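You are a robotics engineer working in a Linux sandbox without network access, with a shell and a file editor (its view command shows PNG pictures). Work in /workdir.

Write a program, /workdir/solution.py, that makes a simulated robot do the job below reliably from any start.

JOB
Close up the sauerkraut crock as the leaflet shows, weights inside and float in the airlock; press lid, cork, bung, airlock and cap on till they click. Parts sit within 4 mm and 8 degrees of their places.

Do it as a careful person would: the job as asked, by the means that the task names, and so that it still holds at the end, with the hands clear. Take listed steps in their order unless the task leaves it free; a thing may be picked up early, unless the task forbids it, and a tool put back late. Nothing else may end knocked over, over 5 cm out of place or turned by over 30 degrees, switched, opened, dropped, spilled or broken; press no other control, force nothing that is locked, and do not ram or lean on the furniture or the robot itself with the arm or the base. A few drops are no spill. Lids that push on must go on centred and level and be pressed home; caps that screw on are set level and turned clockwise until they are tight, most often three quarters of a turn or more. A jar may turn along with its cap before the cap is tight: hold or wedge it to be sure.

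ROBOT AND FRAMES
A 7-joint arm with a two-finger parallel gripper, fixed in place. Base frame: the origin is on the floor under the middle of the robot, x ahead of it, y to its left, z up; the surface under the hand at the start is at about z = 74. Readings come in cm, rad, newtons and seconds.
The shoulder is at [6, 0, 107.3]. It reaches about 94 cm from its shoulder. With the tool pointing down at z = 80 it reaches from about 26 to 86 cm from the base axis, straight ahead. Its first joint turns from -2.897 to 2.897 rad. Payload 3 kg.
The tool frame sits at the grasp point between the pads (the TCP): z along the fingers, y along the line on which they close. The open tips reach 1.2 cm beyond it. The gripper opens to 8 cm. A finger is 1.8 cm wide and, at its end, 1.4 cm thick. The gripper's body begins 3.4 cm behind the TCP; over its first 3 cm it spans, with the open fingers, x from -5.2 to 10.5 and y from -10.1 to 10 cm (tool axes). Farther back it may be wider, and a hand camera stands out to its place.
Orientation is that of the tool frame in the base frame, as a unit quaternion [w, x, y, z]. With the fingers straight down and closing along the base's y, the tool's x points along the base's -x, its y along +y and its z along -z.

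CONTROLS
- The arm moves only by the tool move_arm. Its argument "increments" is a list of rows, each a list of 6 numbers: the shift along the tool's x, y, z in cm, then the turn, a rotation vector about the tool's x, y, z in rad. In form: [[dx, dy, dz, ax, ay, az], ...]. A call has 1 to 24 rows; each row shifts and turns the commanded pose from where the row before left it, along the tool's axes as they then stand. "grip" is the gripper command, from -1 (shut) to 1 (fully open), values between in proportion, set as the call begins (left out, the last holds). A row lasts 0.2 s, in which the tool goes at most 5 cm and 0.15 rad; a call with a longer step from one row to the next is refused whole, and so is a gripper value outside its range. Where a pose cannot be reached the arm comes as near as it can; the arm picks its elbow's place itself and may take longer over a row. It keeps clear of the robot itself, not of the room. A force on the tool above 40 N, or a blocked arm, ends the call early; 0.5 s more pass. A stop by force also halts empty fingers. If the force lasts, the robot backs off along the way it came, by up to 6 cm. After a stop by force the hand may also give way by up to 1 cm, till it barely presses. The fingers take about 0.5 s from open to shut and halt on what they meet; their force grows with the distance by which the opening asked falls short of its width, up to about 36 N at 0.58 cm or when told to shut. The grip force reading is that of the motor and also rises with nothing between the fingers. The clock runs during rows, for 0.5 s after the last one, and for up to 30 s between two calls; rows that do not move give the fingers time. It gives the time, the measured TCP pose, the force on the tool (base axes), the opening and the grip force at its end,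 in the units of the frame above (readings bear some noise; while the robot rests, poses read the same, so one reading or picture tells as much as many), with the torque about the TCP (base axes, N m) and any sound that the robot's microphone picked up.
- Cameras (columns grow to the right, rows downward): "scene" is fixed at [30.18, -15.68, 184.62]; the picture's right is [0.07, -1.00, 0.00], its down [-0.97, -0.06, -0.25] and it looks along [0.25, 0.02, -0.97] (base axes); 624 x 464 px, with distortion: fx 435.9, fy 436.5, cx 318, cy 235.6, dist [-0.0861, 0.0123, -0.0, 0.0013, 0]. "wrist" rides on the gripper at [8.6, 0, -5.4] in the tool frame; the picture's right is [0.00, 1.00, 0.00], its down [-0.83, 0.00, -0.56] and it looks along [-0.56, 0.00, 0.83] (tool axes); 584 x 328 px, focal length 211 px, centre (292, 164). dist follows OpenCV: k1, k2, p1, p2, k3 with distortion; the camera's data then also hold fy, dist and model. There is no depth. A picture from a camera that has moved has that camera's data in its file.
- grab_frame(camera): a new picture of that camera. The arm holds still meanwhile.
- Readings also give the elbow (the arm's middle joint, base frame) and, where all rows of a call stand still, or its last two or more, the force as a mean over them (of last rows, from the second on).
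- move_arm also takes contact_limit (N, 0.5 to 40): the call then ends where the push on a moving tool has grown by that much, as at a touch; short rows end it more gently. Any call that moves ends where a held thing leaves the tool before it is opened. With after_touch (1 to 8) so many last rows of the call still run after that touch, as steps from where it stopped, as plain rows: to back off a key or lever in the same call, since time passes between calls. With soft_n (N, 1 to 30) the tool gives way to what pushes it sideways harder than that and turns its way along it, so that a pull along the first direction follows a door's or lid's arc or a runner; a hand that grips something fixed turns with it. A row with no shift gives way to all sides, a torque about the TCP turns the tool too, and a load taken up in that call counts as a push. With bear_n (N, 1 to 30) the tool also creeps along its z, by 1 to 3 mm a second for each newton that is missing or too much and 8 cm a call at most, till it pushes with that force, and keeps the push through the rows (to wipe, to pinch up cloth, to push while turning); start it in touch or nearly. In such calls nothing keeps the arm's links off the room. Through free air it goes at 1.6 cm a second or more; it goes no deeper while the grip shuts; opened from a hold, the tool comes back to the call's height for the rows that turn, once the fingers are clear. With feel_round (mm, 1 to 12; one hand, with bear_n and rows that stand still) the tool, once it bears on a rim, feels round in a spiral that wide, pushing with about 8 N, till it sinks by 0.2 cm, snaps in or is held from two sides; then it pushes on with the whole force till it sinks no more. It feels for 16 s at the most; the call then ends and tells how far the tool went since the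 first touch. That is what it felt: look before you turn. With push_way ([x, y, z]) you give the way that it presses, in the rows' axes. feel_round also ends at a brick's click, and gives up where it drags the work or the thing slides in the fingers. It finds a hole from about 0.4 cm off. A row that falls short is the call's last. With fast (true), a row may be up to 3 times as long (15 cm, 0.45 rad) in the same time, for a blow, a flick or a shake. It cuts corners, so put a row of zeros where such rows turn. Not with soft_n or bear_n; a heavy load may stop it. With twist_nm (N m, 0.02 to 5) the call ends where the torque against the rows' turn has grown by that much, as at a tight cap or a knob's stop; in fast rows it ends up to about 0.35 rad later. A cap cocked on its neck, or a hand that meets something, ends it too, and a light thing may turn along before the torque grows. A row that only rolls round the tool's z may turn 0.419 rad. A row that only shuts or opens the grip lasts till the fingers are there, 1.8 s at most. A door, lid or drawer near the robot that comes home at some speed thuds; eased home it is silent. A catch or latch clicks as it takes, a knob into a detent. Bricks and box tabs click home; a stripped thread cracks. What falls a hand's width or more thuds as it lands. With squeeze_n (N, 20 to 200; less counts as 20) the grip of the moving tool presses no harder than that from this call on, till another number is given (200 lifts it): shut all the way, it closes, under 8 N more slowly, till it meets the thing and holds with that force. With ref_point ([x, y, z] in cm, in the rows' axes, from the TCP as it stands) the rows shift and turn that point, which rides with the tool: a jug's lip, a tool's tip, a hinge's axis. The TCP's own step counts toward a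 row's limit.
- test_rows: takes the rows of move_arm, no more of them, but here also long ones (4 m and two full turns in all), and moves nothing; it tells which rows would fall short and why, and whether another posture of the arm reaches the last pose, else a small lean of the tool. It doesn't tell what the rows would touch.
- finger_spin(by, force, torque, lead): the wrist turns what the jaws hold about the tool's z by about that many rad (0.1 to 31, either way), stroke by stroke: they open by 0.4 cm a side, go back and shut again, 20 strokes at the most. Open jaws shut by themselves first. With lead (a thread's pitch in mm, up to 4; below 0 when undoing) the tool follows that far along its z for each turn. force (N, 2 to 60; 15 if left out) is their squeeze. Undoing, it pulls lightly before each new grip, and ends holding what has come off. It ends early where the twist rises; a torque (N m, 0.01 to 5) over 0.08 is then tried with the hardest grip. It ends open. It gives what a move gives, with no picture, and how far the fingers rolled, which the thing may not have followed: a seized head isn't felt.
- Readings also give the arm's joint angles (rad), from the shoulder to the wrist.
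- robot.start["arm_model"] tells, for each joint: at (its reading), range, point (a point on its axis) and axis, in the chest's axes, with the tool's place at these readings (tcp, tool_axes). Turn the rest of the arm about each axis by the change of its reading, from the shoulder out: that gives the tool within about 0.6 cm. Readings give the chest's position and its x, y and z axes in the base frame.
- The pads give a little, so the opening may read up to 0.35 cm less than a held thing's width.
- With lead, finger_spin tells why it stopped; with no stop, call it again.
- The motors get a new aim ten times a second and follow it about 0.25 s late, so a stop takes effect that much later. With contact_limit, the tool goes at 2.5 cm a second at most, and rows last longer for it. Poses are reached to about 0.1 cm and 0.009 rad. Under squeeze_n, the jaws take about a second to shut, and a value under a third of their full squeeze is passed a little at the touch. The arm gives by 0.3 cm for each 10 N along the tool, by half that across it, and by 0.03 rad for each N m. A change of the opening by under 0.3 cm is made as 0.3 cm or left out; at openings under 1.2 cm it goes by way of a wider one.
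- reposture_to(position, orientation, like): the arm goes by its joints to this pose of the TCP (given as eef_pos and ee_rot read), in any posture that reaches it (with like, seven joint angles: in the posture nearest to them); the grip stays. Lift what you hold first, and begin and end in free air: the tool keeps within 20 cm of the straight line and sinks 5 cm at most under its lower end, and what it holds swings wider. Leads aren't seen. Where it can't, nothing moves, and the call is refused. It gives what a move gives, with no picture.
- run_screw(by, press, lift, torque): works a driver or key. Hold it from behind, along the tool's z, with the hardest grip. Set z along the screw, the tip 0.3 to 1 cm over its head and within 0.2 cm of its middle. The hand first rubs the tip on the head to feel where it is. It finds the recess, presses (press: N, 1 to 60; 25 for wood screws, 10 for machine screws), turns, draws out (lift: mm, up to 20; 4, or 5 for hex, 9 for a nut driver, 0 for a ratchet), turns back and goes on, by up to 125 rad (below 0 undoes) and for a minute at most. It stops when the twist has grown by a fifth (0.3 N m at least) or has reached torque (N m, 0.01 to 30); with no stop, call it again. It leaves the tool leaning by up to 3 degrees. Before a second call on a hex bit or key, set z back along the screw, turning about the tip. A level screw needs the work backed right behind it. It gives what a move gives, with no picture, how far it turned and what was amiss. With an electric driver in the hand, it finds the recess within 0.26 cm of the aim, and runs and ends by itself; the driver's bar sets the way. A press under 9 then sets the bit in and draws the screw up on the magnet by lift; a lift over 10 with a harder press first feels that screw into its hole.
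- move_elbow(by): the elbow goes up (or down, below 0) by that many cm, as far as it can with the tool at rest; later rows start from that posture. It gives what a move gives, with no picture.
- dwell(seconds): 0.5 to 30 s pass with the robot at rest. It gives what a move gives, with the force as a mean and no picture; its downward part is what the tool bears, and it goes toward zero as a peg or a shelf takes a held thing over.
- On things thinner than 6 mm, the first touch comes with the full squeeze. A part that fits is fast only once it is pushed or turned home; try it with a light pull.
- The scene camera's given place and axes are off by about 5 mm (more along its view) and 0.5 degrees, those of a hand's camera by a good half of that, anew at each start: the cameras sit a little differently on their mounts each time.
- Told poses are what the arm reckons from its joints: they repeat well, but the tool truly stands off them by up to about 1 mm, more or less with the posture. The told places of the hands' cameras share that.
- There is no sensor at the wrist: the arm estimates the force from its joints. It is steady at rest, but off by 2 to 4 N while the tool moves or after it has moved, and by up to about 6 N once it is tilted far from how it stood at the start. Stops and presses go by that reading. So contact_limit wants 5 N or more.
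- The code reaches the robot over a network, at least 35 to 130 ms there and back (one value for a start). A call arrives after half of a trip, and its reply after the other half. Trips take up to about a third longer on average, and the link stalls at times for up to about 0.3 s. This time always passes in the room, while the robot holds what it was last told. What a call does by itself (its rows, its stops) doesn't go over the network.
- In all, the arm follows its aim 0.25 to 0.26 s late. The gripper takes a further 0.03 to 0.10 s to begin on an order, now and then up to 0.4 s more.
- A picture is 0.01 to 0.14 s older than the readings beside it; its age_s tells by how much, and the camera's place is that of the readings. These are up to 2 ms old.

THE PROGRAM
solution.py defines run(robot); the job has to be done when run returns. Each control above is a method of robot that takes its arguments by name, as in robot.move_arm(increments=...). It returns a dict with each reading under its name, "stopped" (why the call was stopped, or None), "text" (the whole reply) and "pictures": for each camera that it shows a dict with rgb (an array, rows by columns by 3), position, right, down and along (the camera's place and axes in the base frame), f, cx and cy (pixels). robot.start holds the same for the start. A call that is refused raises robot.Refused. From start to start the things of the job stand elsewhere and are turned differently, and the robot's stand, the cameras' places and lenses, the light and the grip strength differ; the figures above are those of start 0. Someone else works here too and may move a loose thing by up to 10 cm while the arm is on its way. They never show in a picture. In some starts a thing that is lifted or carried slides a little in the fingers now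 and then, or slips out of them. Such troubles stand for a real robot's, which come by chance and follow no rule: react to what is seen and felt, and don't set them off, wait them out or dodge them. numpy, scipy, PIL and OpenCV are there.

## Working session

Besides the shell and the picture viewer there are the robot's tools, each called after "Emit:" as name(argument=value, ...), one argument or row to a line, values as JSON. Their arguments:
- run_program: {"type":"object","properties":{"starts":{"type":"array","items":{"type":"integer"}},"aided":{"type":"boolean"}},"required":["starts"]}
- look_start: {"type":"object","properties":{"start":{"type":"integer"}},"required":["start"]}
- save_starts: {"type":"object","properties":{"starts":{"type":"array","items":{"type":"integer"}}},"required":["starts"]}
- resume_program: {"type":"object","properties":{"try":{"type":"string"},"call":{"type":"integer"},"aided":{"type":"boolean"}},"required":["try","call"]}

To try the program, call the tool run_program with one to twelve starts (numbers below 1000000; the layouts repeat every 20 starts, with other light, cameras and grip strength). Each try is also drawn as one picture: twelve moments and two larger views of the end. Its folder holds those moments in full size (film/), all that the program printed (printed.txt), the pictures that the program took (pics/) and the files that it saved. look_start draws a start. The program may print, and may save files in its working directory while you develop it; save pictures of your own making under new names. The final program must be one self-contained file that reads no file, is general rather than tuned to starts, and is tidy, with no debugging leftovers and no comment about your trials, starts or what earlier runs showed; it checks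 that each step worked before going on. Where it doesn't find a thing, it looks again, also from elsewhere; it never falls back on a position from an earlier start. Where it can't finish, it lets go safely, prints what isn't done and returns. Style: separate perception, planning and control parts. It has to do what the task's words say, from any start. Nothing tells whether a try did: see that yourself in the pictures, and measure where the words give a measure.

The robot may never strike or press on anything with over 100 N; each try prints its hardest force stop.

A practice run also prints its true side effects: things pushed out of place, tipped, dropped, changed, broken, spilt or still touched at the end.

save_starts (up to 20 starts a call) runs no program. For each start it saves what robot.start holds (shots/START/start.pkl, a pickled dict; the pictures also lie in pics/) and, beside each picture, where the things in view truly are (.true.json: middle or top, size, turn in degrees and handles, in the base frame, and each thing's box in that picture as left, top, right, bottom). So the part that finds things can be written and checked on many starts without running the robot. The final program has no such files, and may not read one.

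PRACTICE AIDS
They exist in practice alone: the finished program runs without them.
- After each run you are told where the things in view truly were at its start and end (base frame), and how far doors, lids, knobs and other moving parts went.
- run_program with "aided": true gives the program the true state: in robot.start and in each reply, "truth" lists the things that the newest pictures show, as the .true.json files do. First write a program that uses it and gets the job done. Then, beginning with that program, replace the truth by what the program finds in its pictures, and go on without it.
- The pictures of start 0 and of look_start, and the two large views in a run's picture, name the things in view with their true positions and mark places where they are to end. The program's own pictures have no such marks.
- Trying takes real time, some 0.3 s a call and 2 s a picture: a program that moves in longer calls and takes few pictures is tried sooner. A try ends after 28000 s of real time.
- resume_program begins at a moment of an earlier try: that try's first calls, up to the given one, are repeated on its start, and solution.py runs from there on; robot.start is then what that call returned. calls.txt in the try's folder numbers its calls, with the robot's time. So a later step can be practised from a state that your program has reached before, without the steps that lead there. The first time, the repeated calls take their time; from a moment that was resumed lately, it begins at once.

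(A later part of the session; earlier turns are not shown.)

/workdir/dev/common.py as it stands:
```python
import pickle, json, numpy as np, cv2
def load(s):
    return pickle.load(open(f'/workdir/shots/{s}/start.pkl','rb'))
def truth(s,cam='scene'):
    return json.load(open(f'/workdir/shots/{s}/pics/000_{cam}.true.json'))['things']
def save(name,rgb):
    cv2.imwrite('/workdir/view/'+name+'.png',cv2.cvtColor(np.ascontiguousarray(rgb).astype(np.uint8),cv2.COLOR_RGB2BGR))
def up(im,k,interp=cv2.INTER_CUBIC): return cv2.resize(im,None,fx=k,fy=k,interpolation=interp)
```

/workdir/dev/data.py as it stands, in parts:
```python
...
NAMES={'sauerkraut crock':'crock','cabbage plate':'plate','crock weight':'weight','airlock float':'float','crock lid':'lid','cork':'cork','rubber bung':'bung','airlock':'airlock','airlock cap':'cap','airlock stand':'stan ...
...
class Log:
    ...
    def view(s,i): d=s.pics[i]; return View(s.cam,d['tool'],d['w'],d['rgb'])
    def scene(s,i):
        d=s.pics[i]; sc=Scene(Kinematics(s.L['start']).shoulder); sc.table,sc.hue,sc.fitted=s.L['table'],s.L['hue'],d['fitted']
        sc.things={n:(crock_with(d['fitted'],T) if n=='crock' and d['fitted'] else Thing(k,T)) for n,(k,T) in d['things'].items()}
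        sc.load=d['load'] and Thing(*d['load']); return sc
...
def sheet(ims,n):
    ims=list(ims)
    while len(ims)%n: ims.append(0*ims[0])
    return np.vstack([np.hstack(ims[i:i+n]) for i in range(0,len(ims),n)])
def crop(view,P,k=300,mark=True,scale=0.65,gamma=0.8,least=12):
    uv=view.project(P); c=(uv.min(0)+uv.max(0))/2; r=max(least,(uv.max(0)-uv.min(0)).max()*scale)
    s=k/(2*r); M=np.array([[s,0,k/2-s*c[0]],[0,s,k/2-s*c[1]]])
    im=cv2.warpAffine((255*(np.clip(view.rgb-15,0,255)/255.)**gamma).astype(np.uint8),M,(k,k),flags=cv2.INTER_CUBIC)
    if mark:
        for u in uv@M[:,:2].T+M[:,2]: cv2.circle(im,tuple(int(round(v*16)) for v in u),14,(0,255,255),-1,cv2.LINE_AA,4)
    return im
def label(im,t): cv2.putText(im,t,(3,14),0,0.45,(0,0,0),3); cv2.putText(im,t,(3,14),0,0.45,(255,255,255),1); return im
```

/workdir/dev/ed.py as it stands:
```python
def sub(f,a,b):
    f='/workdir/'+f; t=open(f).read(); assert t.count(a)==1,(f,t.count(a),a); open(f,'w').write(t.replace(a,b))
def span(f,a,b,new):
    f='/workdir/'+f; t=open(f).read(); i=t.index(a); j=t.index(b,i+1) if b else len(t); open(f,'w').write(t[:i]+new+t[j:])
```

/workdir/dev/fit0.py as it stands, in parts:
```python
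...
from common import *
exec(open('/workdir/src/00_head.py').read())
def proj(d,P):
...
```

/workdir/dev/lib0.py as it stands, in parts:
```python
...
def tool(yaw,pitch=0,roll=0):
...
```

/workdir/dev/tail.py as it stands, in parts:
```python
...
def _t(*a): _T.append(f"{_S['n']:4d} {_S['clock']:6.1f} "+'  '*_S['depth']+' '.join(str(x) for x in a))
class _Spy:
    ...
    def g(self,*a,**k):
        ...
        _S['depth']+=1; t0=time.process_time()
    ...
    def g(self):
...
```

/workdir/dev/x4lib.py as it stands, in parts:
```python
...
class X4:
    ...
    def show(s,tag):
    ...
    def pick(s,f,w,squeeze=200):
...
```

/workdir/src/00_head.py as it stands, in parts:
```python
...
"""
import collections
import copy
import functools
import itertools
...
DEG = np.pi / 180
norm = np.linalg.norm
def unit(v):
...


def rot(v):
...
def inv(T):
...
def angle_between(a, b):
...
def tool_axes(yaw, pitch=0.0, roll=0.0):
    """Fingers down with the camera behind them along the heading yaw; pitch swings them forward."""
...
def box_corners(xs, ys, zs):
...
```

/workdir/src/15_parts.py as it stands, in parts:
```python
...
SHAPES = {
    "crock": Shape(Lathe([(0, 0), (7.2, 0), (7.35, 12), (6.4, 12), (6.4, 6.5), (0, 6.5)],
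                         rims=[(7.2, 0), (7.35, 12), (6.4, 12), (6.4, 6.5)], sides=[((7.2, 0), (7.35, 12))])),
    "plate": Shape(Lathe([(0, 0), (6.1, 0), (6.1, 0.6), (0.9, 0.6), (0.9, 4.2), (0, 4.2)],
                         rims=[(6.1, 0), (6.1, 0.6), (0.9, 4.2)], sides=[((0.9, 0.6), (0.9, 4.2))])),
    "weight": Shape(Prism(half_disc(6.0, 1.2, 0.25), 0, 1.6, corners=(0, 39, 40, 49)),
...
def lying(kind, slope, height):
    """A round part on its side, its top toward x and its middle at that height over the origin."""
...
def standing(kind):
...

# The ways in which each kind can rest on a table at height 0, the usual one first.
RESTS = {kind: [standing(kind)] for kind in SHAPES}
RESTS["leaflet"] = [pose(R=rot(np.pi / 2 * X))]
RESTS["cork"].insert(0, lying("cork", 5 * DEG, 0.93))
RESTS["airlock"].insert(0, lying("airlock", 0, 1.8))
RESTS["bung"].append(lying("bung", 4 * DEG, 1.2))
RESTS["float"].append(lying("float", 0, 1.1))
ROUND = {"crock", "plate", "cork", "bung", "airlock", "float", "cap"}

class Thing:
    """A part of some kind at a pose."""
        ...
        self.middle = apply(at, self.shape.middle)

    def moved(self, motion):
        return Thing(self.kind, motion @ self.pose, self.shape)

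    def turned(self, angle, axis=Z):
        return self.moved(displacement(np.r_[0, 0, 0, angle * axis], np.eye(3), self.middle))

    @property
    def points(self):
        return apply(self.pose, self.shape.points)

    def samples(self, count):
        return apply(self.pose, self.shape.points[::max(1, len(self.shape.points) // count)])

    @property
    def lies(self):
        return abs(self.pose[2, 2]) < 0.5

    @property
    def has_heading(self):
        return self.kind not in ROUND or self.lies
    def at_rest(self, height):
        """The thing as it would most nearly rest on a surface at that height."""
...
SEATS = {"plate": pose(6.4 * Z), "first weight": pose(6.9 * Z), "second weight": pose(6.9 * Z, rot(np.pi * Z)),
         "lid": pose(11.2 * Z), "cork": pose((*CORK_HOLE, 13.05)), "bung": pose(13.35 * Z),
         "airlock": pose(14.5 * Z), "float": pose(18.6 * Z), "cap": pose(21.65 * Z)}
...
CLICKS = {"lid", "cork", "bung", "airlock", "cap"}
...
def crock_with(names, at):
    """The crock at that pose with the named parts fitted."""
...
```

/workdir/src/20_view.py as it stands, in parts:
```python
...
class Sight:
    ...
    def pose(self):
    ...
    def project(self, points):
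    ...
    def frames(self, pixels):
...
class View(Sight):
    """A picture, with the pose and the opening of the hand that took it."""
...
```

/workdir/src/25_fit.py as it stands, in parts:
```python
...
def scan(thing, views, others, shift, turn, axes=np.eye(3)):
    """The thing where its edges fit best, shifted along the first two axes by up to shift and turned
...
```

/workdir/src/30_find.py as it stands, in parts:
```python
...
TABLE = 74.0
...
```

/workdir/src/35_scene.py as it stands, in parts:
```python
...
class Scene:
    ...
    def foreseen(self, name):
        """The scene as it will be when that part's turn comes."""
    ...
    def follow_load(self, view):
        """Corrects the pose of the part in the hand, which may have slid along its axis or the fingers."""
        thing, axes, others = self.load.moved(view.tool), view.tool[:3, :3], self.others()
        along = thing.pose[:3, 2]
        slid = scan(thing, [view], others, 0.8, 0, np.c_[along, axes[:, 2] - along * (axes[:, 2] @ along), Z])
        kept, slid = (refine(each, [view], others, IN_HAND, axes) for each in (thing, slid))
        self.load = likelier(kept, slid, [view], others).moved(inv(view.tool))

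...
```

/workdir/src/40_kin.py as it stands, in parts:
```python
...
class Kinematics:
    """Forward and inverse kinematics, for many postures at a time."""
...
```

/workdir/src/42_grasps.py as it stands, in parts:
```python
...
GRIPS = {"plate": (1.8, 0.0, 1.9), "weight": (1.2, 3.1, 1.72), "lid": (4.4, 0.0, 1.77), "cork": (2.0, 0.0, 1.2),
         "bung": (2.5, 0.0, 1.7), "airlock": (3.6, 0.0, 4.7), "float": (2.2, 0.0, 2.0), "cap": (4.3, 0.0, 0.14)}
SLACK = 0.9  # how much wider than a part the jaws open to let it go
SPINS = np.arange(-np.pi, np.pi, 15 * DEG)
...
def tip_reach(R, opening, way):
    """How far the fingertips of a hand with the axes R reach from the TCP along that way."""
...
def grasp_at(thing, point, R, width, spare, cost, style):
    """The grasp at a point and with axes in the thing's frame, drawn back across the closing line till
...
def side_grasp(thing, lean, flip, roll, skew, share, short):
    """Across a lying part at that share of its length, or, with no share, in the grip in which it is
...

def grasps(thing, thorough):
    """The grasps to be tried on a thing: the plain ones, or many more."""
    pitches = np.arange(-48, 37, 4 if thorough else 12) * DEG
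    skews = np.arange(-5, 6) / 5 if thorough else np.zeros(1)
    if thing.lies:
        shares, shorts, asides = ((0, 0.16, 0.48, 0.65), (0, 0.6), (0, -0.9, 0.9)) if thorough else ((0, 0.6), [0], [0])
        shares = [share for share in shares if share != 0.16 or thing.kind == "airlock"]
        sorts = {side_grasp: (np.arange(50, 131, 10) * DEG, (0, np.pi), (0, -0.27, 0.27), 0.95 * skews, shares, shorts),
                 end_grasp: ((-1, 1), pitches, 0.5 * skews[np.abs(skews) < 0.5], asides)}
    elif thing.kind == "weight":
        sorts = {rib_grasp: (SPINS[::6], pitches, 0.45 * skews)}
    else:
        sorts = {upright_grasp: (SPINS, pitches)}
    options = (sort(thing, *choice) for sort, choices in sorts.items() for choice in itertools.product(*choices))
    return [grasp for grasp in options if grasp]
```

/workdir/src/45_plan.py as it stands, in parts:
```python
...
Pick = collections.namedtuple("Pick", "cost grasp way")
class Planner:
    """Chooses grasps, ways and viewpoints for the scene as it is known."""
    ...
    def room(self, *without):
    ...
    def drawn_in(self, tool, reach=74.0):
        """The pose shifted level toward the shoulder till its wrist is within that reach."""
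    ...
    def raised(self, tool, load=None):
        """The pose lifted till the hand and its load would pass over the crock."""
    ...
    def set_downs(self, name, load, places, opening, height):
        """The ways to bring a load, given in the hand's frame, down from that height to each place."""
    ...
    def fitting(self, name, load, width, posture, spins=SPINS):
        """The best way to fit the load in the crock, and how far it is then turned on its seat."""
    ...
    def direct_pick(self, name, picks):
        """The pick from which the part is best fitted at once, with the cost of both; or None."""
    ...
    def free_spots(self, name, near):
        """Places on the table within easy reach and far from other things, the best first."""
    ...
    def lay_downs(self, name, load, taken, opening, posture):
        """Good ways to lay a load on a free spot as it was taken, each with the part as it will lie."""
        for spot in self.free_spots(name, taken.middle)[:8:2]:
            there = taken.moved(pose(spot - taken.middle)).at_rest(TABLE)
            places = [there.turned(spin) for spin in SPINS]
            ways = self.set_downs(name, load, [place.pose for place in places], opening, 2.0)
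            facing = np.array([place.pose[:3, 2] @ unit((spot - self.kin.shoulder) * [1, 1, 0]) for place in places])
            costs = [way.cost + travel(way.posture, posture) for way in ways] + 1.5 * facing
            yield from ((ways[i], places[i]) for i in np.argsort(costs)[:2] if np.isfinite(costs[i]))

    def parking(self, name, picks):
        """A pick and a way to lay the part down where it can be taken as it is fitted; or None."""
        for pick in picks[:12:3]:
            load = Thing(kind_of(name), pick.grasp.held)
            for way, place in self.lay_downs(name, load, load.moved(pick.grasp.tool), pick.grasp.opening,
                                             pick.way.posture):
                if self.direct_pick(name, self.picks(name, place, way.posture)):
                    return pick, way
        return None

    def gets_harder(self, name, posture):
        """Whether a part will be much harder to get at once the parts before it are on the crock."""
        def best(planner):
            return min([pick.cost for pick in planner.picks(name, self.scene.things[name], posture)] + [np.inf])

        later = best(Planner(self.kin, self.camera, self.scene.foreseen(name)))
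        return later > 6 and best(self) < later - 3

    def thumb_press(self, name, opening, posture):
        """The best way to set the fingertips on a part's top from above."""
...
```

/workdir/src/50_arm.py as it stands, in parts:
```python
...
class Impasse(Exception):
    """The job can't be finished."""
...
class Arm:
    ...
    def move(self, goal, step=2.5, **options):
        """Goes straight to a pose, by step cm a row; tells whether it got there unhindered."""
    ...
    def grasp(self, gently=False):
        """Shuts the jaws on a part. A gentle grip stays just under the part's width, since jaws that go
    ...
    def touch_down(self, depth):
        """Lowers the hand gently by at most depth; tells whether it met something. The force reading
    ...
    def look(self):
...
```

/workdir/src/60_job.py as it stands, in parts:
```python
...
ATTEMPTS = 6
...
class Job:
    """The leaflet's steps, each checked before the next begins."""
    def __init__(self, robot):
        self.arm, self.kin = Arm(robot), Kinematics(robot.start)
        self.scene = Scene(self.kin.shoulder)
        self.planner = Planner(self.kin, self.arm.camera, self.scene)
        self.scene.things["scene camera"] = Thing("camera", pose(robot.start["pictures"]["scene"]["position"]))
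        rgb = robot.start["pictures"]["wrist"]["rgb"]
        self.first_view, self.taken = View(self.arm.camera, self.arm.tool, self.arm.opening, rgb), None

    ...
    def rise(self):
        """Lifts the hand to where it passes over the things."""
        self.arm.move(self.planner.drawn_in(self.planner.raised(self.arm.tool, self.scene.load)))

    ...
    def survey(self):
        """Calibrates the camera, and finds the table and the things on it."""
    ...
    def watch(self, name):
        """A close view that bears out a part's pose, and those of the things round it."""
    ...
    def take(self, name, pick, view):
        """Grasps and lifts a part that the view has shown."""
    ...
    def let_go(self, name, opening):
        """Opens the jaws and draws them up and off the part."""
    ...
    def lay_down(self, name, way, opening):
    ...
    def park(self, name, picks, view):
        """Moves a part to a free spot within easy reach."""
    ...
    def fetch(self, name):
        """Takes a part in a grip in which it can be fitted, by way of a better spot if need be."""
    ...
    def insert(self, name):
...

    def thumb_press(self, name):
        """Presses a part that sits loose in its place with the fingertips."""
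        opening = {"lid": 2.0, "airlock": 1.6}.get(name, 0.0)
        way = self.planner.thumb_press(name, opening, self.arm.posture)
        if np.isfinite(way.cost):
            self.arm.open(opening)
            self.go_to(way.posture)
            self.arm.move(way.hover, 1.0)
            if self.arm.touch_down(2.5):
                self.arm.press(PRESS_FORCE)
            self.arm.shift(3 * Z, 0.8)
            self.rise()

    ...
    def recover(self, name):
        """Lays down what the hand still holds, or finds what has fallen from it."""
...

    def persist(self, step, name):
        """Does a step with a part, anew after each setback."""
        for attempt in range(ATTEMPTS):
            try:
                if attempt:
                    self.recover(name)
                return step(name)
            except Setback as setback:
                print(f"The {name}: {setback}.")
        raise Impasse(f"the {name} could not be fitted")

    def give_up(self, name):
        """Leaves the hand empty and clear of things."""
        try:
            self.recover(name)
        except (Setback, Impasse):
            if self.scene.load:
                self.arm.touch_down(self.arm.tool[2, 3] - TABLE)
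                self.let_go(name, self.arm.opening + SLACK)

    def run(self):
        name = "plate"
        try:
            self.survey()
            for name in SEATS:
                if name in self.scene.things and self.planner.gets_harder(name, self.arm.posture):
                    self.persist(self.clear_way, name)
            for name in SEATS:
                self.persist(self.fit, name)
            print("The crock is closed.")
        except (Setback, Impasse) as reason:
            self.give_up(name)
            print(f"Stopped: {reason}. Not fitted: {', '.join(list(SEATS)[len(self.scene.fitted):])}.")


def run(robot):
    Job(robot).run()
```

View /workdir/view/t.png

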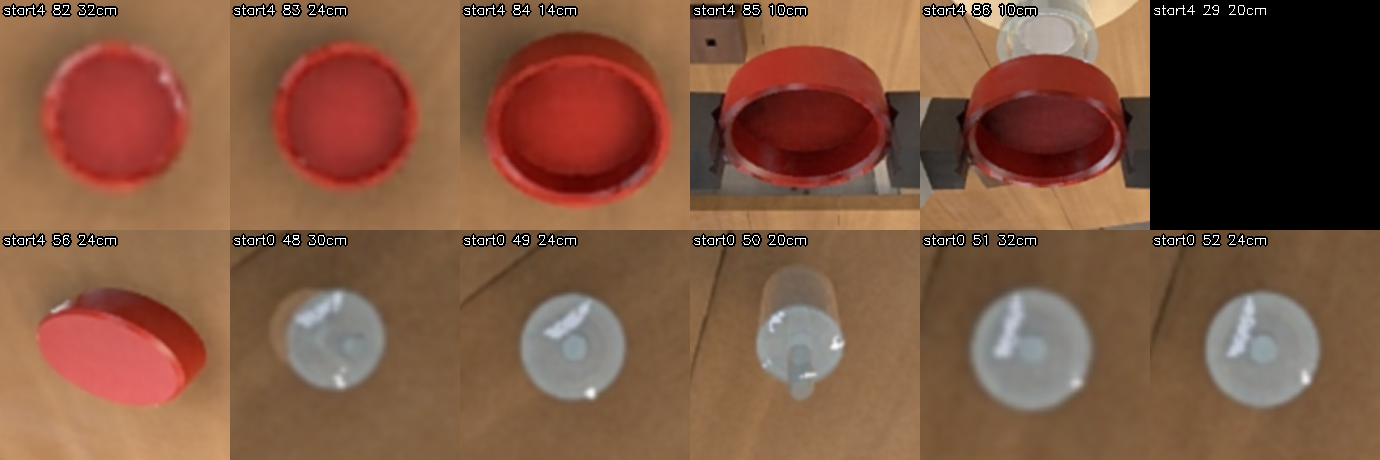

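```bash
cd /workdir; sed -n '/^class Shape/,/^def half_disc/p' src/10_shapes.py; cat > /tmp/ed1.py <<'EOF'
import sys; sys.path.insert(0,'dev')
from ed import sub, span
f='src/35_scene.py'
span(f,'''        """Corrects the pose of the part in the hand, which''','''        kept, slid = (refine''','''        """Corrects the pose of the part in the hand, which may have slid out along its axis or, if it is held
        from the side, across it. No slide is sought along the line of sight, since none would show."""
        thing, axes, others = self.load.moved(view.tool), view.tool[:3, :3], self.others()
        along = thing.pose[:3, 2]
        out = along if abs(axes[:, 2] @ along) > 0.66 else unit(axes[:, 2] - along * (axes[:, 2] @ along))
        slid = scan(thing, [view], others, 0.9, 0, np.c_[out, 0 * X, Z])
''')
f='src/15_parts.py'
span(f,'''# The ways in which each kind can rest''','''ROUND = ''','''# The ways in which each kind can rest on a table at height 0, the usual one first.
LYING = {"cork": lying("cork", 5 * DEG, 0.93), "bung": lying("bung", 4 * DEG, 1.2), "float": lying("float", 0, 1.1),
         "airlock": lying("airlock", 0, 1.8), "cap": lying("cap", 0, 2.15)}
RESTS = {kind: [standing(kind)] for kind in SHAPES}
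RESTS["leaflet"] = [pose(R=rot(np.pi / 2 * X))]
RESTS.update({kind: [LYING[kind], standing(kind), on_head(kind)] for kind in ("cork", "airlock")})
RESTS.update({kind: [standing(kind), LYING[kind], on_head(kind)] for kind in ("bung", "float", "cap")})
''')
sub(f,'''# The ways in which each kind can rest''','''def on_head(kind):
    return pose(SHAPES[kind].height * Z, rot(np.pi * Y))


# The ways in which each kind can rest''')
sub(f,'''    @property
    def has_heading(self):''','''    @property
    def is_upturned(self):
        return self.pose[2, 2] <= -0.5

    @property
    def has_heading(self):''')
f='src/42_grasps.py'
sub(f,'''def grasps(thing, thorough):''','''def turning_grasp(thing, spin, lean, flip):
    """Aslant on a part that stands on its head, with room for the fingertips once it is laid on its side."""
    width, _, tip = GRIPS[thing.kind]
    R = tool_axes(0, lean) @ rot(flip * Z)
    aside = max(tip_reach(R, 0.0, X) + 0.2 - width / 2, 0.5)
    return grasp_at(thing.turned(spin), (-aside, 0, tip), R, width, 2.0, 0.0, None)


def grasps(thing, thorough):''')
sub(f,'''    elif thing.kind == "weight":''','''    elif thing.is_upturned:
        sorts = {turning_grasp: (SPINS, np.arange(120, 151, 2) * DEG, (0, np.pi))}
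    elif thing.kind == "weight":''')
f='src/45_plan.py'
sub(f,'''        """Good ways to lay a load on a free spot as it was taken, each with the part as it will lie."""''',
'''        """Good ways to lay a load on a free spot as it was taken, or on its side if it stood on its head;
        each with the part as it will lie."""''')
sub(f,'''            places = [there.turned(spin) for spin in SPINS]
''','''            if there.is_upturned:
                there = Thing(there.kind, pose(spot) @ LYING[there.kind]).turned(4 * DEG, Y)
            places = [there.turned(spin) for spin in SPINS]
''')
EOF
python /tmp/ed1.py; cat > dev/p1.py <<'EOF'
from data import *
L=Log('022_start4'); i=83; sc=L.scene(i); kin=Kinematics(L.L['start']); pl=Planner(kin,L.cam,sc)
q=np.array(L.L['start']['joint angles'])
spot=sc.things['cap'].middle*[1,1,0]+TABLE*Z; del sc.things['cap']
for n,fitted in (('cap',8),('float',7),('airlock',6),('bung',5),('cork',4)):
    sc.things['crock']=crock_with(list(SEATS)[:fitted],sc.things['crock'].pose); sc.fitted=list(SEATS)[:fitted]
    th=sc.things[n]=Thing(n,pose(spot)@on_head(n)); t=time.time()
    picks=pl.picks(n,th,q)
    def lean(p): return round(np.degrees(angle_between(p.grasp.held[:3,2],-Z))), 'cam up' if p.grasp.tool[2,0]>0 else 'cam down'
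    print(n,len(picks),sorted(set(map(lean,picks))))
    ok=set()
    for key in sorted(set(map(lean,picks))):
        p=[p for p in picks if lean(p)==key][0]; load=Thing(n,p.grasp.held)
        for way,place in pl.lay_downs(n,load,th,p.grasp.opening,p.way.posture):
            d=pl.direct_pick(n,pl.picks(n,place,way.posture))
            print('   ',key,round(p.cost,1),round(way.cost,1),d and (round(d.cost,1),np.degrees(d.grasp.style).round())); break
    print(time.time()-t); del sc.things[n]
EOF
cd dev; python p1.py 2>&1 | cut -c1-260
```

```text
class Shape:
    """A union of solids in a part's own frame: z is up when it is fitted, the origin at its foot."""

    def __init__(self, *solids, step=0.6):
        self.solids = solids
        self.points = np.vstack([s.surface(step) for s in solids])
        self.height = self.points[:, 2].max()
        self.middle = (self.points.min(0) + self.points.max(0)) / 2
        self.reach = norm(self.points - self.middle, axis=1).max()

    def contains(self, p):
        return np.any([s.contains(p) for s in self.solids], axis=0)

    def hides(self, points, eye):
        """Which of the points lie behind this shape as seen from eye (all in the shape's frame)."""
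        way = unit(eye - points)
        nearest = np.sum((self.middle - points) * way, axis=1)
        chord = self.reach ** 2 - np.sum((points + nearest[:, None] * way - self.middle) ** 2, axis=1)
        first, last = (np.maximum(nearest + side * np.sqrt(np.maximum(chord, 0)), 0) for side in (-1, 1))
        hidden = last > first
        steps = first[hidden, None] + (last - first)[hidden, None] * np.linspace(0.08, 1, 48) ** 2
        hidden[hidden] = self.contains(points[hidden, None] + steps[..., None] * way[hidden, None]).any(axis=1)
        return hidden

    def edges(self, eye, step):
        points, tangents = joined(s.edges(eye, step) for s in self.solids)
        seen = ~self.hides(points, eye)
        return points[seen], tangents[seen]


def rectangle(x0, x1, y0, y1):
    return [(x0, y0), (x1, y0), (x1, y1), (x0, y1)]


def half_disc(radius, notch, gap):
cap 192 [(130, 'cam up'), (132, 'cam up'), (134, 'cam up'), (136, 'cam up'), (138, 'cam up'), (140, 'cam up'), (142, 'cam up'), (144, 'cam up'), (146, 'cam up'), (148, 'cam down'), (148, 'cam up'), (150, 'cam down'), (150, 'cam up')]
    (130, 'cam up') 2.5 1.1 (np.float64(1.9), array([ 70., 180.]))
    (132, 'cam up') 1.9 2.1 (np.float64(1.9), array([ 70., 180.]))
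    (148, 'cam down') 2.5 0.7 (np.float64(1.7), array([ 70., 180.]))
    (150, 'cam down') 1.7 1.2 (np.float64(1.7), array([ 70., 180.]))
4.110828876495361
float 192 [(130, 'cam up'), (132, 'cam up'), (134, 'cam up'), (136, 'cam up'), (138, 'cam up'), (140, 'cam up'), (142, 'cam up'), (144, 'cam up'), (146, 'cam up'), (148, 'cam down'), (148, 'cam up'), (150, 'cam down'), (150, 'cam up')]
1.956960916519165
airlock 292 [(120, 'cam up'), (122, 'cam up'), (124, 'cam up'), (126, 'cam up'), (128, 'cam up'), (130, 'cam up'), (132, 'cam up'), (134, 'cam up'), (136, 'cam up'), (138, 'cam up'), (140, 'cam down'), (140, 'cam up'), (142, 'cam down'), (142, 'cam up'), (144,
    (120, 'cam up') 1.4 0.0 (np.float64(2.2), array([ 70., 180.]))
    (122, 'cam up') 1.0 0.0 (np.float64(2.2), array([ 70., 180.]))
    (124, 'cam up') 0.7 0.2 (np.float64(2.2), array([ 70., 180.]))
    (126, 'cam up') 0.5 0.6 (np.float64(2.2), array([ 70., 180.]))
    (128, 'cam up') 0.4 1.3 (np.float64(2.2), array([ 70., 180.]))
    (130, 'cam up') 0.4 2.3 (np.float64(2.2), array([ 70., 180.]))
    (140, 'cam down') 2.3 0.1 (np.float64(1.9), array([ 70., 180.]))
    (142, 'cam down') 1.5 0.4 (np.float64(1.9), array([ 70., 180.]))
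    (144, 'cam down') 1.0 0.7 (np.float64(1.9), array([ 70., 180.]))
    (146, 'cam down') 0.8 1.2 (np.float64(1.9), array([ 70., 180.]))
    (148, 'cam down') 0.7 1.7 (np.float64(2.0), array([ 70., 180.]))
    (150, 'cam down') 0.7 2.4 (np.float64(2.0), array([ 70., 180.]))
10.269076585769653
bung 194 [(130, 'cam up'), (132, 'cam up'), (134, 'cam up'), (136, 'cam up'), (138, 'cam up'), (140, 'cam up'), (142, 'cam up'), (144, 'cam up'), (146, 'cam up'), (148, 'cam down'), (148, 'cam up'), (150, 'cam down'), (150, 'cam up')]
1.991506814956665
cork 192 [(130, 'cam up'), (132, 'cam up'), (134, 'cam up'), (136, 'cam up'), (138, 'cam up'), (140, 'cam up'), (142, 'cam up'), (144, 'cam up'), (146, 'cam up'), (148, 'cam down'), (148, 'cam up'), (150, 'cam down'), (150, 'cam up')]
2.077296495437622
```

```bash
cd /workdir; cat > /tmp/ed1.py <<'EOF'
import sys; sys.path.insert(0,'dev')
from ed import sub, span
f='src/42_grasps.py'
sub(f,'''def turning_grasp(thing, spin, lean, flip):
    """Aslant on a part that stands on its head, with room for the fingertips once it is laid on its side."""
    width, _, tip = GRIPS[thing.kind]
    R = tool_axes(0, lean) @ rot(flip * Z)''','''def turning_grasp(thing, spin, flip):
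    """On a part that stands on its head, as far aslant as the table allows, and with room for the
    fingertips once it is laid on its side."""
    width, _, tip = GRIPS[thing.kind]
    R = tool_axes(0, (149 if flip else 131) * DEG) @ rot(flip * Z)''')
sub(f,'''(SPINS, np.arange(120, 151, 2) * DEG, (0, np.pi))''','''(SPINS, (0, np.pi))''')
f='src/45_plan.py'
sub(f,'''                there = Thing(there.kind, pose(spot) @ LYING[there.kind]).turned(4 * DEG, Y)
''','''                short_of_level = (4 if there.kind == "cap" else 12) * DEG
                there = Thing(there.kind, pose(spot) @ LYING[there.kind]).turned(short_of_level, Y)
''')
EOF
python /tmp/ed1.py; cd dev; python p1.py 2>&1 | cut -c1-200; cat > p2.py <<'EOF'
from data import *
L=Log('022_start1'); kin=Kinematics(L.L['start']); q=np.array(L.L['start']['joint angles'])
for i in (14,len(L.pics)-1):
    sc=L.scene(i); pl=Planner(kin,L.cam,sc); t=time.time()
    print(i,sc.fitted,{n:t.middle.round(1) for n,t in sc.things.items() if n in('airlock','crock','leaflet')},kin.shoulder)
    picks=pl.picks('airlock',sc.things['airlock'],q)
    for p in picks[:6]: print('  ',round(p.cost,1),round(p.grasp.cost,1),round(p.way.cost,1),p.grasp.width,p.grasp.style,p.grasp.tool[:3,2].round(2),p.grasp.tool[:3,0].round(2))
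    print(len(picks),time.time()-t, pl.parking('airlock',picks) is not None,time.time()-t)
print(sc.table)
EOF
python p2.py; grep -A3 "picks airlock" ../runs/022_start1/trace.txt | tail -8 | cut -c1-150
```

```text
cap 23 [(131, 'cam up'), (149, 'cam down')]
    (131, 'cam up') 2.2 1.6 (np.float64(1.9), array([ 70., 180.]))
    (149, 'cam down') 2.1 0.9 (np.float64(1.7), array([ 70., 180.]))
1.266427755355835
float 23 [(131, 'cam up'), (149, 'cam down')]
    (131, 'cam up') 2.2 0.5 None
    (149, 'cam down') 2.1 1.1 None
0.6193745136260986
airlock 23 [(131, 'cam up'), (149, 'cam down')]
    (131, 'cam up') 0.4 0.1 None
    (149, 'cam down') 0.7 0.3 None
0.8314061164855957
bung 23 [(131, 'cam up'), (149, 'cam down')]
    (131, 'cam up') 2.2 2.1 None
    (149, 'cam down') 2.1 2.1 None
1.1994786262512207
cork 23 [(131, 'cam up'), (149, 'cam down')]
0.24684929847717285
14 [] {'leaflet': array([84.3, 56. , 87.1]), 'crock': array([46.2, 53.4, 80. ]), 'airlock': array([58.1, 71.1, 75.8])} [  6.01   0.01 107.3 ]
   9.7 5.3 3.6 5.1 None [ 0.38  0.28 -0.88] [0.71 0.53 0.47]
   10.0 4.5 5.1 5.1 None [ 0.4   0.24 -0.88] [-0.76 -0.45 -0.47]
   10.0 6.1 3.1 5.1 None [ 0.35  0.32 -0.88] [0.65 0.59 0.47]
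   10.1 4.5 4.9 5.1 None [ 0.4   0.24 -0.88] [0.76 0.45 0.47]
   10.7 5.3 3.7 5.1 None [ 0.38  0.28 -0.88] [0.71 0.53 0.47]
   11.0 4.5 5.1 5.1 None [ 0.4   0.24 -0.88] [-0.76 -0.45 -0.47]
9 11.419052839279175 True 11.950515985488892
51 ['plate', 'first weight', 'second weight', 'lid', 'cork', 'bung'] {'leaflet': array([84.3, 56. , 87.1]), 'crock': array([46.2, 53.6, 88.8]), 'airlock': array([58.4, 71.1, 75.8])} [  6.01   0.01 107.3 ]
0 11.384994983673096 False 11.385001420974731
[[119.21  35.61]
 [112.41  48.81]
 [ 62.01  99.21]
 [ -1.99  99.21]
 [-11.99  88.81]
 [-29.19  70.81]
 [-19.99  60.81]
 [ 13.61  27.21]
 [ 62.01 -20.39]
 [ 62.81 -20.79]
 [ 64.41 -19.99]]
 283  458.1     < direct_pick airlock (0s) None
 283  458.1     > park airlock
 283  458.1       !! Setback the hand can't get at it
--
 287  472.0     < picks airlock (10s) []
 287  472.0     < direct_pick airlock (0s) None
 287  472.0     > park airlock
 287  472.0       !! Setback the hand can't get at it
```

```bash
cd /workdir; cat dev/build.py; cat > /tmp/ed1.py <<'EOF'
import sys; sys.path.insert(0,'dev')
from ed import sub, span
f='src/45_plan.py'
sub(f,'''.turned(short_of_level, Y)
''','''.turned(short_of_level, Y)
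                there = there.moved(pose((TABLE - there.points[:, 2].min()) * Z))
''')
sub(f,'''self.picks(name, place, way.posture)):''','''self.picks(name, place.at_rest(TABLE), way.posture)):''')
span(f,'''    def gets_harder(self''','''    def thumb_press''','''    def gets_harder(self, name, posture):
        """Whether a part will be hard to get at once the parts before it are on the crock, and is no harder now."""
        def best(planner):
            return min([pick.cost for pick in planner.picks(name, self.scene.things[name], posture)] + [np.inf])

        later = best(Planner(self.kin, self.camera, self.scene.foreseen(name)))
        return later > 6 and best(self) < later + 0.5

''')
f='src/60_job.py'
span(f,'''    def persist(self, step, name):''','''def run(robot):''','''    def persist(self, step, name):
        """Does a step with a part, anew after each setback; tells whether it was done."""
        self.part = name
        for _ in range(ATTEMPTS):
            try:
                self.recover(name)
                step(name)
                return True
            except Setback as setback:
                print(f"The {name}: {setback}.")
        return False

    def give_up(self):
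        """Leaves the hand empty and clear of things."""
        with contextlib.suppress(Setback, Impasse):
            self.recover(self.part)
        with contextlib.suppress(Setback):
            if self.scene.load:
                self.arm.touch_down(self.arm.tool[2, 3] - TABLE)
                self.let_go(self.part, self.arm.opening + SLACK)

    def run(self):
        names = list(SEATS)
        try:
            self.survey()
            for index, name in enumerate(names):
                for later in names[index + 1:] if name in CLICKS else ():
                    if later in self.scene.things and self.planner.gets_harder(later, self.arm.posture):
                        self.persist(self.clear_way, later)
                if not self.persist(self.fit, name):
                    raise Impasse(f"the {name} could not be fitted")
            print("The crock is closed.")
        except (Setback, Impasse) as reason:
            self.give_up()
            print(f"Stopped: {reason}. Not fitted: {', '.join(names[len(self.scene.fitted):])}.")


''')
sub(f,'''        self.first_view, self.taken = View(self.arm.camera, self.arm.tool, self.arm.opening, rgb), None''',
'''        self.first_view = View(self.arm.camera, self.arm.tool, self.arm.opening, rgb)
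        self.part = self.taken = None''')
sub(f,'''        self.arm.move(self.planner.drawn_in(self.planner.raised(self.arm.tool, self.scene.load)))''',
'''        self.arm.move(self.planner.drawn_in(self.planner.raised(self.arm.tool, self.scene.load)))''')
sub(f,'''        for _ in range(ATTEMPTS):
            try:
                self.recover(name)
''','''        for again in range(ATTEMPTS):
            try:
                if again:
                    self.recover(name)
''')
sub('src/00_head.py','import collections\n','import collections\nimport contextlib\n')
EOF
python /tmp/ed1.py; cd dev; python p1.py 2>&1 | cut -c1-200
```

```text
import glob,sys,re
parts=[open(f).read().strip('\n') for f in sorted(glob.glob('/workdir/src/*.py'))]
text='\n\n\n'.join(parts)+'\n'
text=re.sub(r'\n{4,}','\n\n\n',text)
if 'dev' in sys.argv: text+=open('/workdir/dev/tail.py').read()
open('/workdir/solution.py','w').write(text)
compile(text,'solution.py','exec')
print(len(text.splitlines()),'lines; long:',[i+1 for i,l in enumerate(text.split('# ---------------- dev tail')[0].splitlines()) if len(l)>120])
cap 23 [(131, 'cam up'), (149, 'cam down')]
    (131, 'cam up') 2.2 1.5 (np.float64(1.9), array([ 70., 180.]))
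    (149, 'cam down') 2.1 0.9 (np.float64(1.7), array([ 70., 180.]))
1.0542104244232178
float 23 [(131, 'cam up'), (149, 'cam down')]
    (131, 'cam up') 2.2 0.2 None
    (149, 'cam down') 2.1 0.6 None
0.5159928798675537
airlock 23 [(131, 'cam up'), (149, 'cam down')]
    (131, 'cam up') 0.4 0.0 (np.float64(3.7), array([ 70., 180.]))
    (149, 'cam down') 0.7 0.0 (np.float64(3.7), array([ 70., 180.]))
1.2216479778289795
bung 23 [(131, 'cam up'), (149, 'cam down')]
    (131, 'cam up') 2.2 1.4 None
    (149, 'cam down') 2.1 1.4 None
0.9990060329437256
cork 23 [(131, 'cam up'), (149, 'cam down')]
    (131, 'cam up') 2.2 2.1 (np.float64(3.4), array([ 70., 180.]))
    (149, 'cam down') 2.1 2.3 (np.float64(3.2), array([ 70., 180.]))
0.8983919620513916
```

```bash
cd /workdir/dev; sed -i 's/pl.picks(n,place,way.posture)/pl.picks(n,place.at_rest(TABLE),way.posture)/' p1.py; cat >> p1.py <<'EOF'
for n,fitted in (('float',7),('bung',5)):
    sc.things['crock']=crock_with(list(SEATS)[:fitted],sc.things['crock'].pose); sc.fitted=list(SEATS)[:fitted]
    th=sc.things[n]=Thing(n,pose(spot,rot(np.pi*Z))@LYING[n])
    print(n,sorted({tuple(np.degrees(g.style).round()) for g in grasps(th,False) if g.style}))
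    for p in pl.picks(n,th,q):
        if p.grasp.style: print('  ',np.degrees(p.grasp.style).round(),round(p.cost,1),pl.fitting(n,Thing(n,p.grasp.held),2.5,q)[0].cost, inv(p.grasp.held)[:3,3].round(2))
    del sc.things[n]
EOF
python p1.py 2>&1 | cut -c1-200 | sed 's/np.float64//g'
```

```text
cap 23 [(131, 'cam up'), (149, 'cam down')]
    (131, 'cam up') 2.2 1.5 ((2.2), array([ 70., 180.]))
    (149, 'cam down') 2.1 0.9 ((1.9), array([ 70., 180.]))
1.048959493637085
float 23 [(131, 'cam up'), (149, 'cam down')]
    (131, 'cam up') 2.2 0.2 ((2.2), array([ 70., 180.]))
    (149, 'cam down') 2.1 0.6 ((1.9), array([ 70., 180.]))
0.815972089767456
airlock 23 [(131, 'cam up'), (149, 'cam down')]
    (131, 'cam up') 0.4 0.0 ((2.0), array([ 70., 180.]))
    (149, 'cam down') 0.7 0.0 ((1.7), array([ 70., 180.]))
1.2256419658660889
bung 23 [(131, 'cam up'), (149, 'cam down')]
    (131, 'cam up') 2.2 1.4 ((3.1), array([ 60., 180.]))
    (149, 'cam down') 2.1 1.4 ((2.9), array([ 60., 180.]))
1.3385009765625
cork 23 [(131, 'cam up'), (149, 'cam down')]
    (131, 'cam up') 2.2 2.1 ((2.5), array([ 60., 180.]))
    (149, 'cam down') 2.1 2.3 ((2.3), array([ 60., 180.]))
0.9322085380554199
float [((50.0), (0.0)), ((50.0), (180.0)), ((60.0), (0.0)), ((60.0), (180.0)), ((70.0), (0.0)), (np.
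   [ 70. 180.] 2.6 0.5075258748452615 [-0.53  0.    3.28]
   [ 60. 180.] 3.2 0.4231039145583383 [-0.58  0.    3.42]
   [50.  0.] 4.2 0.7312895969583127 [-0.58 -0.    3.51]
   [60.  0.] 5.6 0.7808707289438965 [-0.58 -0.    3.42]
   [70.  0.] 6.0 0.8692583940366474 [-0.53  0.    3.28]
bung [((50.0), (0.0)), ((50.0), (180.0)), ((60.0), (0.0)), ((60.0), (180.0)), ((70.0), (0.0)), (np.f
   [ 60. 180.] 1.7 0.8007603605001866 [-0.33  0.    3.14]
   [ 70. 180.] 2.4 inf [-0.27  0.    3.  ]
   [60.  0.] 4.9 3.031779567408972 [-0.33 -0.    3.14]
   [70.  0.] 5.8 inf [-0.27 -0.    3.  ]
   [50.  0.] 6.9 0.8388436249370368 [-0.34 -0.    3.24]
```

```bash
cd /workdir; sed -i "s|^if 'dev' in sys.argv: text+=open('/workdir/dev/tail.py').read()|if 'dev' in sys.argv: text+=open('/workdir/dev/tail.py').read()+''.join(open(a).read() for a in sys.argv[2:])|" dev/build.py; cat > dev/e4.py <<'EOF'

def _on_head(job,name):
    sc,pl,arm=job.scene,job.planner,job.arm
    view=job.watch(name); th=sc.things[name]
    def blind(f):
        sc.locate=lambda *a,**k:True
        try: f()
        finally: del sc.locate
    if not th.lies:
        fake=sc.things[name]=Thing(name,pose(th.middle*[1,1,0]+TABLE*Z)@on_head(name))
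        blind(lambda:job.park(name,pl.picks(name,fake,arm.posture),view))
        sc.things[name]=sc.things[name].turned(np.pi).at_rest(TABLE)
        _t('LYING',name)
        view=job.watch(name); th=sc.things[name]
    share={'cap':-0.1,'airlock':0.55}.get(name,0.35)
    opts=[g for g in (side_grasp(th,l*DEG,f,0,0,share,0) for l in (118,122,126) for f in (0,np.pi)) if g]
    ways=pl.ways([g.tool for g in opts],[g.tool@pose(-6*Z) for g in opts],[g.opening for g in opts],pl.room(name))
    best=None
    for g,w in zip(opts,ways):
        if not np.isfinite(w.cost): continue
        for spot in pl.free_spots(name,th.middle)[:3]:
            there=Thing(name,pose(spot)@on_head(name)).turned(-12*DEG,Y); there=there.moved(pose((TABLE-there.points[:,2].min())*Z))
            ws=pl.set_downs(name,Thing(name,g.held),[there.turned(s).pose for s in SPINS],g.opening,2.0)
            w2=min(ws,key=lambda w:w.cost)
            if best is None or w.cost+w2.cost<best[0]: best=(w.cost+w2.cost,Pick(0,g,w),w2)
    _t('plan',best and best[0])
    if not best or not np.isfinite(best[0]): return
    blind(lambda:job.take(name,best[1],view))
    job.lay_down(name,best[2],best[1].grasp.opening)
    _t('ONHEAD',name)
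    def step(name):
        job.fetch(name); _t('FETCHED',name); sc.follow_load(arm.look()); job.recover(name)
    job.persist(step,name)
def _run(job):
    job.survey()
    for name in ('float','cap','bung','cork','airlock'):
        try: _on_head(job,name)
        except Setback as e: print(name,e); job.recover(name)
Job.run=_run
EOF
python dev/build.py dev dev/e4.py
```

```text
2060 lines; long: []
```

Emit:
run_program(
  starts=[3],
  aided=true,
)

```text
start 3: the program ran to its end; ended at 372 s after 256 calls; force stops 0; side effects: none; picture: runs/023_start3/film.png
truly, at the start (base frame, cm): sauerkraut crock middle [64.9, -4.7, 80.0], turned -103.0 degrees; cabbage plate middle [45.2, -16.3, 76.1], turned -35.0 degrees; crock weight middle [71.2, -40.2, 75.6], turned 173.0 degrees; crock weight middle [72.3, -27.9, 75.6], turned -82.0 degrees; airlock float middle [51.2, 9.8, 75.5], turned -71.0 degrees; crock lid middle [66.6, 14.5, 75.8], turned -98.0 degrees; cork middle [47.8, 20.2, 74.9], turned -163.0 degrees; rubber bung middle [88.5, 20.1, 75.5], turned -149.0 degrees; airlock middle [55.6, 31.9, 75.8], turned -16.0 degrees; airlock cap middle [74.1, 42.1, 74.6], turned -132.0 degrees; airlock stand middle [72.0, 31.0, 75.3], turned -90.0 degrees
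truly, at the end (base frame, cm): sauerkraut crock middle [64.9, -4.7, 80.0], turned -103.0 degrees; cabbage plate middle [45.2, -16.3, 76.1], turned -35.0 degrees; crock weight middle [71.2, -40.2, 75.6], turned 173.0 degrees; crock weight middle [72.3, -27.9, 75.6], turned -82.0 degrees; airlock float middle [42.2, 40.0, 75.5], turned 176.0 degrees; crock lid middle [66.6, 14.5, 75.8], turned -98.0 degrees; cork middle [47.8, 20.2, 74.9], turned -163.0 degrees; rubber bung middle [88.5, 20.1, 75.5], turned -149.0 degrees; airlock middle [55.6, 31.9, 75.8], turned -16.0 degrees; airlock cap middle [46.1, -36.2, 76.1], turned -135.0 degrees
The float: it has moved.
g
    try: r=f(self,*a,**k)
           ~^^^^^^^^^^^^^
  File "solution.py", line 1659, in seek
    raise Impasse(f"the {name} is nowhere to be seen")
<run_path>.Impasse: the cap is nowhere to be seen

calls 256 pics 52 clock 371.9
```

```bash
cd /workdir; dev/tr 023 29 230 | grep -v "direct_pick\|TOUCH\|let_go" | cut -c1-140 | head -50; cd dev; cat > v7.py <<'EOF'
from data import *
# crops of a part in all close pictures of a run: v7.py run kind [maxdist] [from]
ims=[]; L=Log(sys.argv[1]); kind=sys.argv[2]; far=float(sys.argv[3]); lo=int(sys.argv[4]) if len(sys.argv)>4 else 0
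for i,d in enumerate(L.pics):
    t=[t for t in d['truth'] if NAMES.get(t['name'])==kind]
    if not t or i<lo: continue
    v=L.view(i); c=np.array(t[0]['centre']); r=SHAPES[kind].reach*0.8
    if norm(c-v.eye)>far or not v.frames(v.project(c)): continue
    ims.append(label(crop(v,c+box_corners([-r,r],[-r,r],[-r/2,r/2]),200,False,0.55),f"{i} {norm(c-v.eye):.0f}cm t{t[0]['tilt']}"))
save('t',sheet(ims[:21],7))
EOF
python v7.py 023 float 33 11; cp ../view/t.png /tmp/a.png; python v7.py 023 cap 33 11; python -c "
import cv2,numpy as np
cv2.imwrite('/workdir/view/t.png',np.vstack([cv2.imread('/tmp/a.png'),cv2.imread('/workdir/view/t.png')]))"
```

```text
31 < locate float True err [-0.05 -0.02 0. ] tilt 0.0/0 yaw 0/-71.0 sup [0.68] n [24]
31 > park float
31 > take float
43 > lay_down float
52 LYING float
58 < locate float True err [-0.09 -0.03 0. ] tilt 90.0/90 yaw 45/135.0 sup [0.55] n [50]
58 plan 2.719307735429508
58 > take float
72 > lay_down float
82 ONHEAD float
85 < locate float True err [-0.13 -0.05 0. ] tilt 180.0/180 yaw -135/178.0 sup [0.66] n [24]
85 > park float
85 > take float
93 < locate float False err [-8.03 0.35 0. ] tilt 180.0/180 yaw -135/176.0 sup [0.66 0.02] n [24, 93]
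93 !! Setback it has moved
93 !! Setback it has moved
93 !! Setback it has moved
93 > recover float
100 < locate float False err [-8.03 0.35 0. ] tilt 180.0/180 yaw -135/176.0 sup [-0.] n [24]
103 < locate float False err [-8.03 0.35 0. ] tilt 180.0/180 yaw -135/176.0 sup [0.02] n [71]
103 > seek float
106 < search 
 float err [-0.03 -0.07 0. ] tilt 0.0/180 yaw 0/176.0
109 < locate float True err [-0.12 -0.05 0. ] tilt 0.0/180 yaw 0/176.0 sup [0.74] n [59]
109 > take float
114 < locate float True err [-0.03 0.07 0. ] tilt 0.0/180 yaw -0/176.0 sup [0.7 0.78] n [59, 88]
121 FETCHED float
123 < follow_load None held [-0.12 0.01 3.21] err [0. 0.1 0.08] tilt 0.8/179 yaw 1/176.0 sup 0.72
123 > recover float
124 > lay_down float
136 < locate cap True err [0.03 0.05 0.05] tilt 0.0/0 yaw -0/-132.0 sup [0.79] n [47]
136 > park cap
136 > take cap
151 > lay_down cap
159 LYING cap
162 < locate cap False err [-0.06 0.05 0.05] tilt 90.0/90 yaw -45/-135.0 sup [0.48] n [64]
165 < locate cap False err [-0.06 0.05 0.05] tilt 90.0/90 yaw -45/-135.0 sup [0.78] n [95]
165 > seek cap
169 < search 
 cap NONE
173 < search 
 cap err [-0.13 0.11 0.05] tilt 90.0/90 yaw -46/-135.0
176 < locate cap False err [-0.13 0.11 0.05] tilt 90.0/90 yaw -46/-135.0 sup [0.48] n [62]
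179 < locate cap False err [-0.13 0.11 0.05] tilt 90.0/90 yaw -46/-135.0 sup [0.79] n [95]
179 > seek cap
183 < search 
 cap NONE
187 < search 
 cap NONE
191 < search 
```

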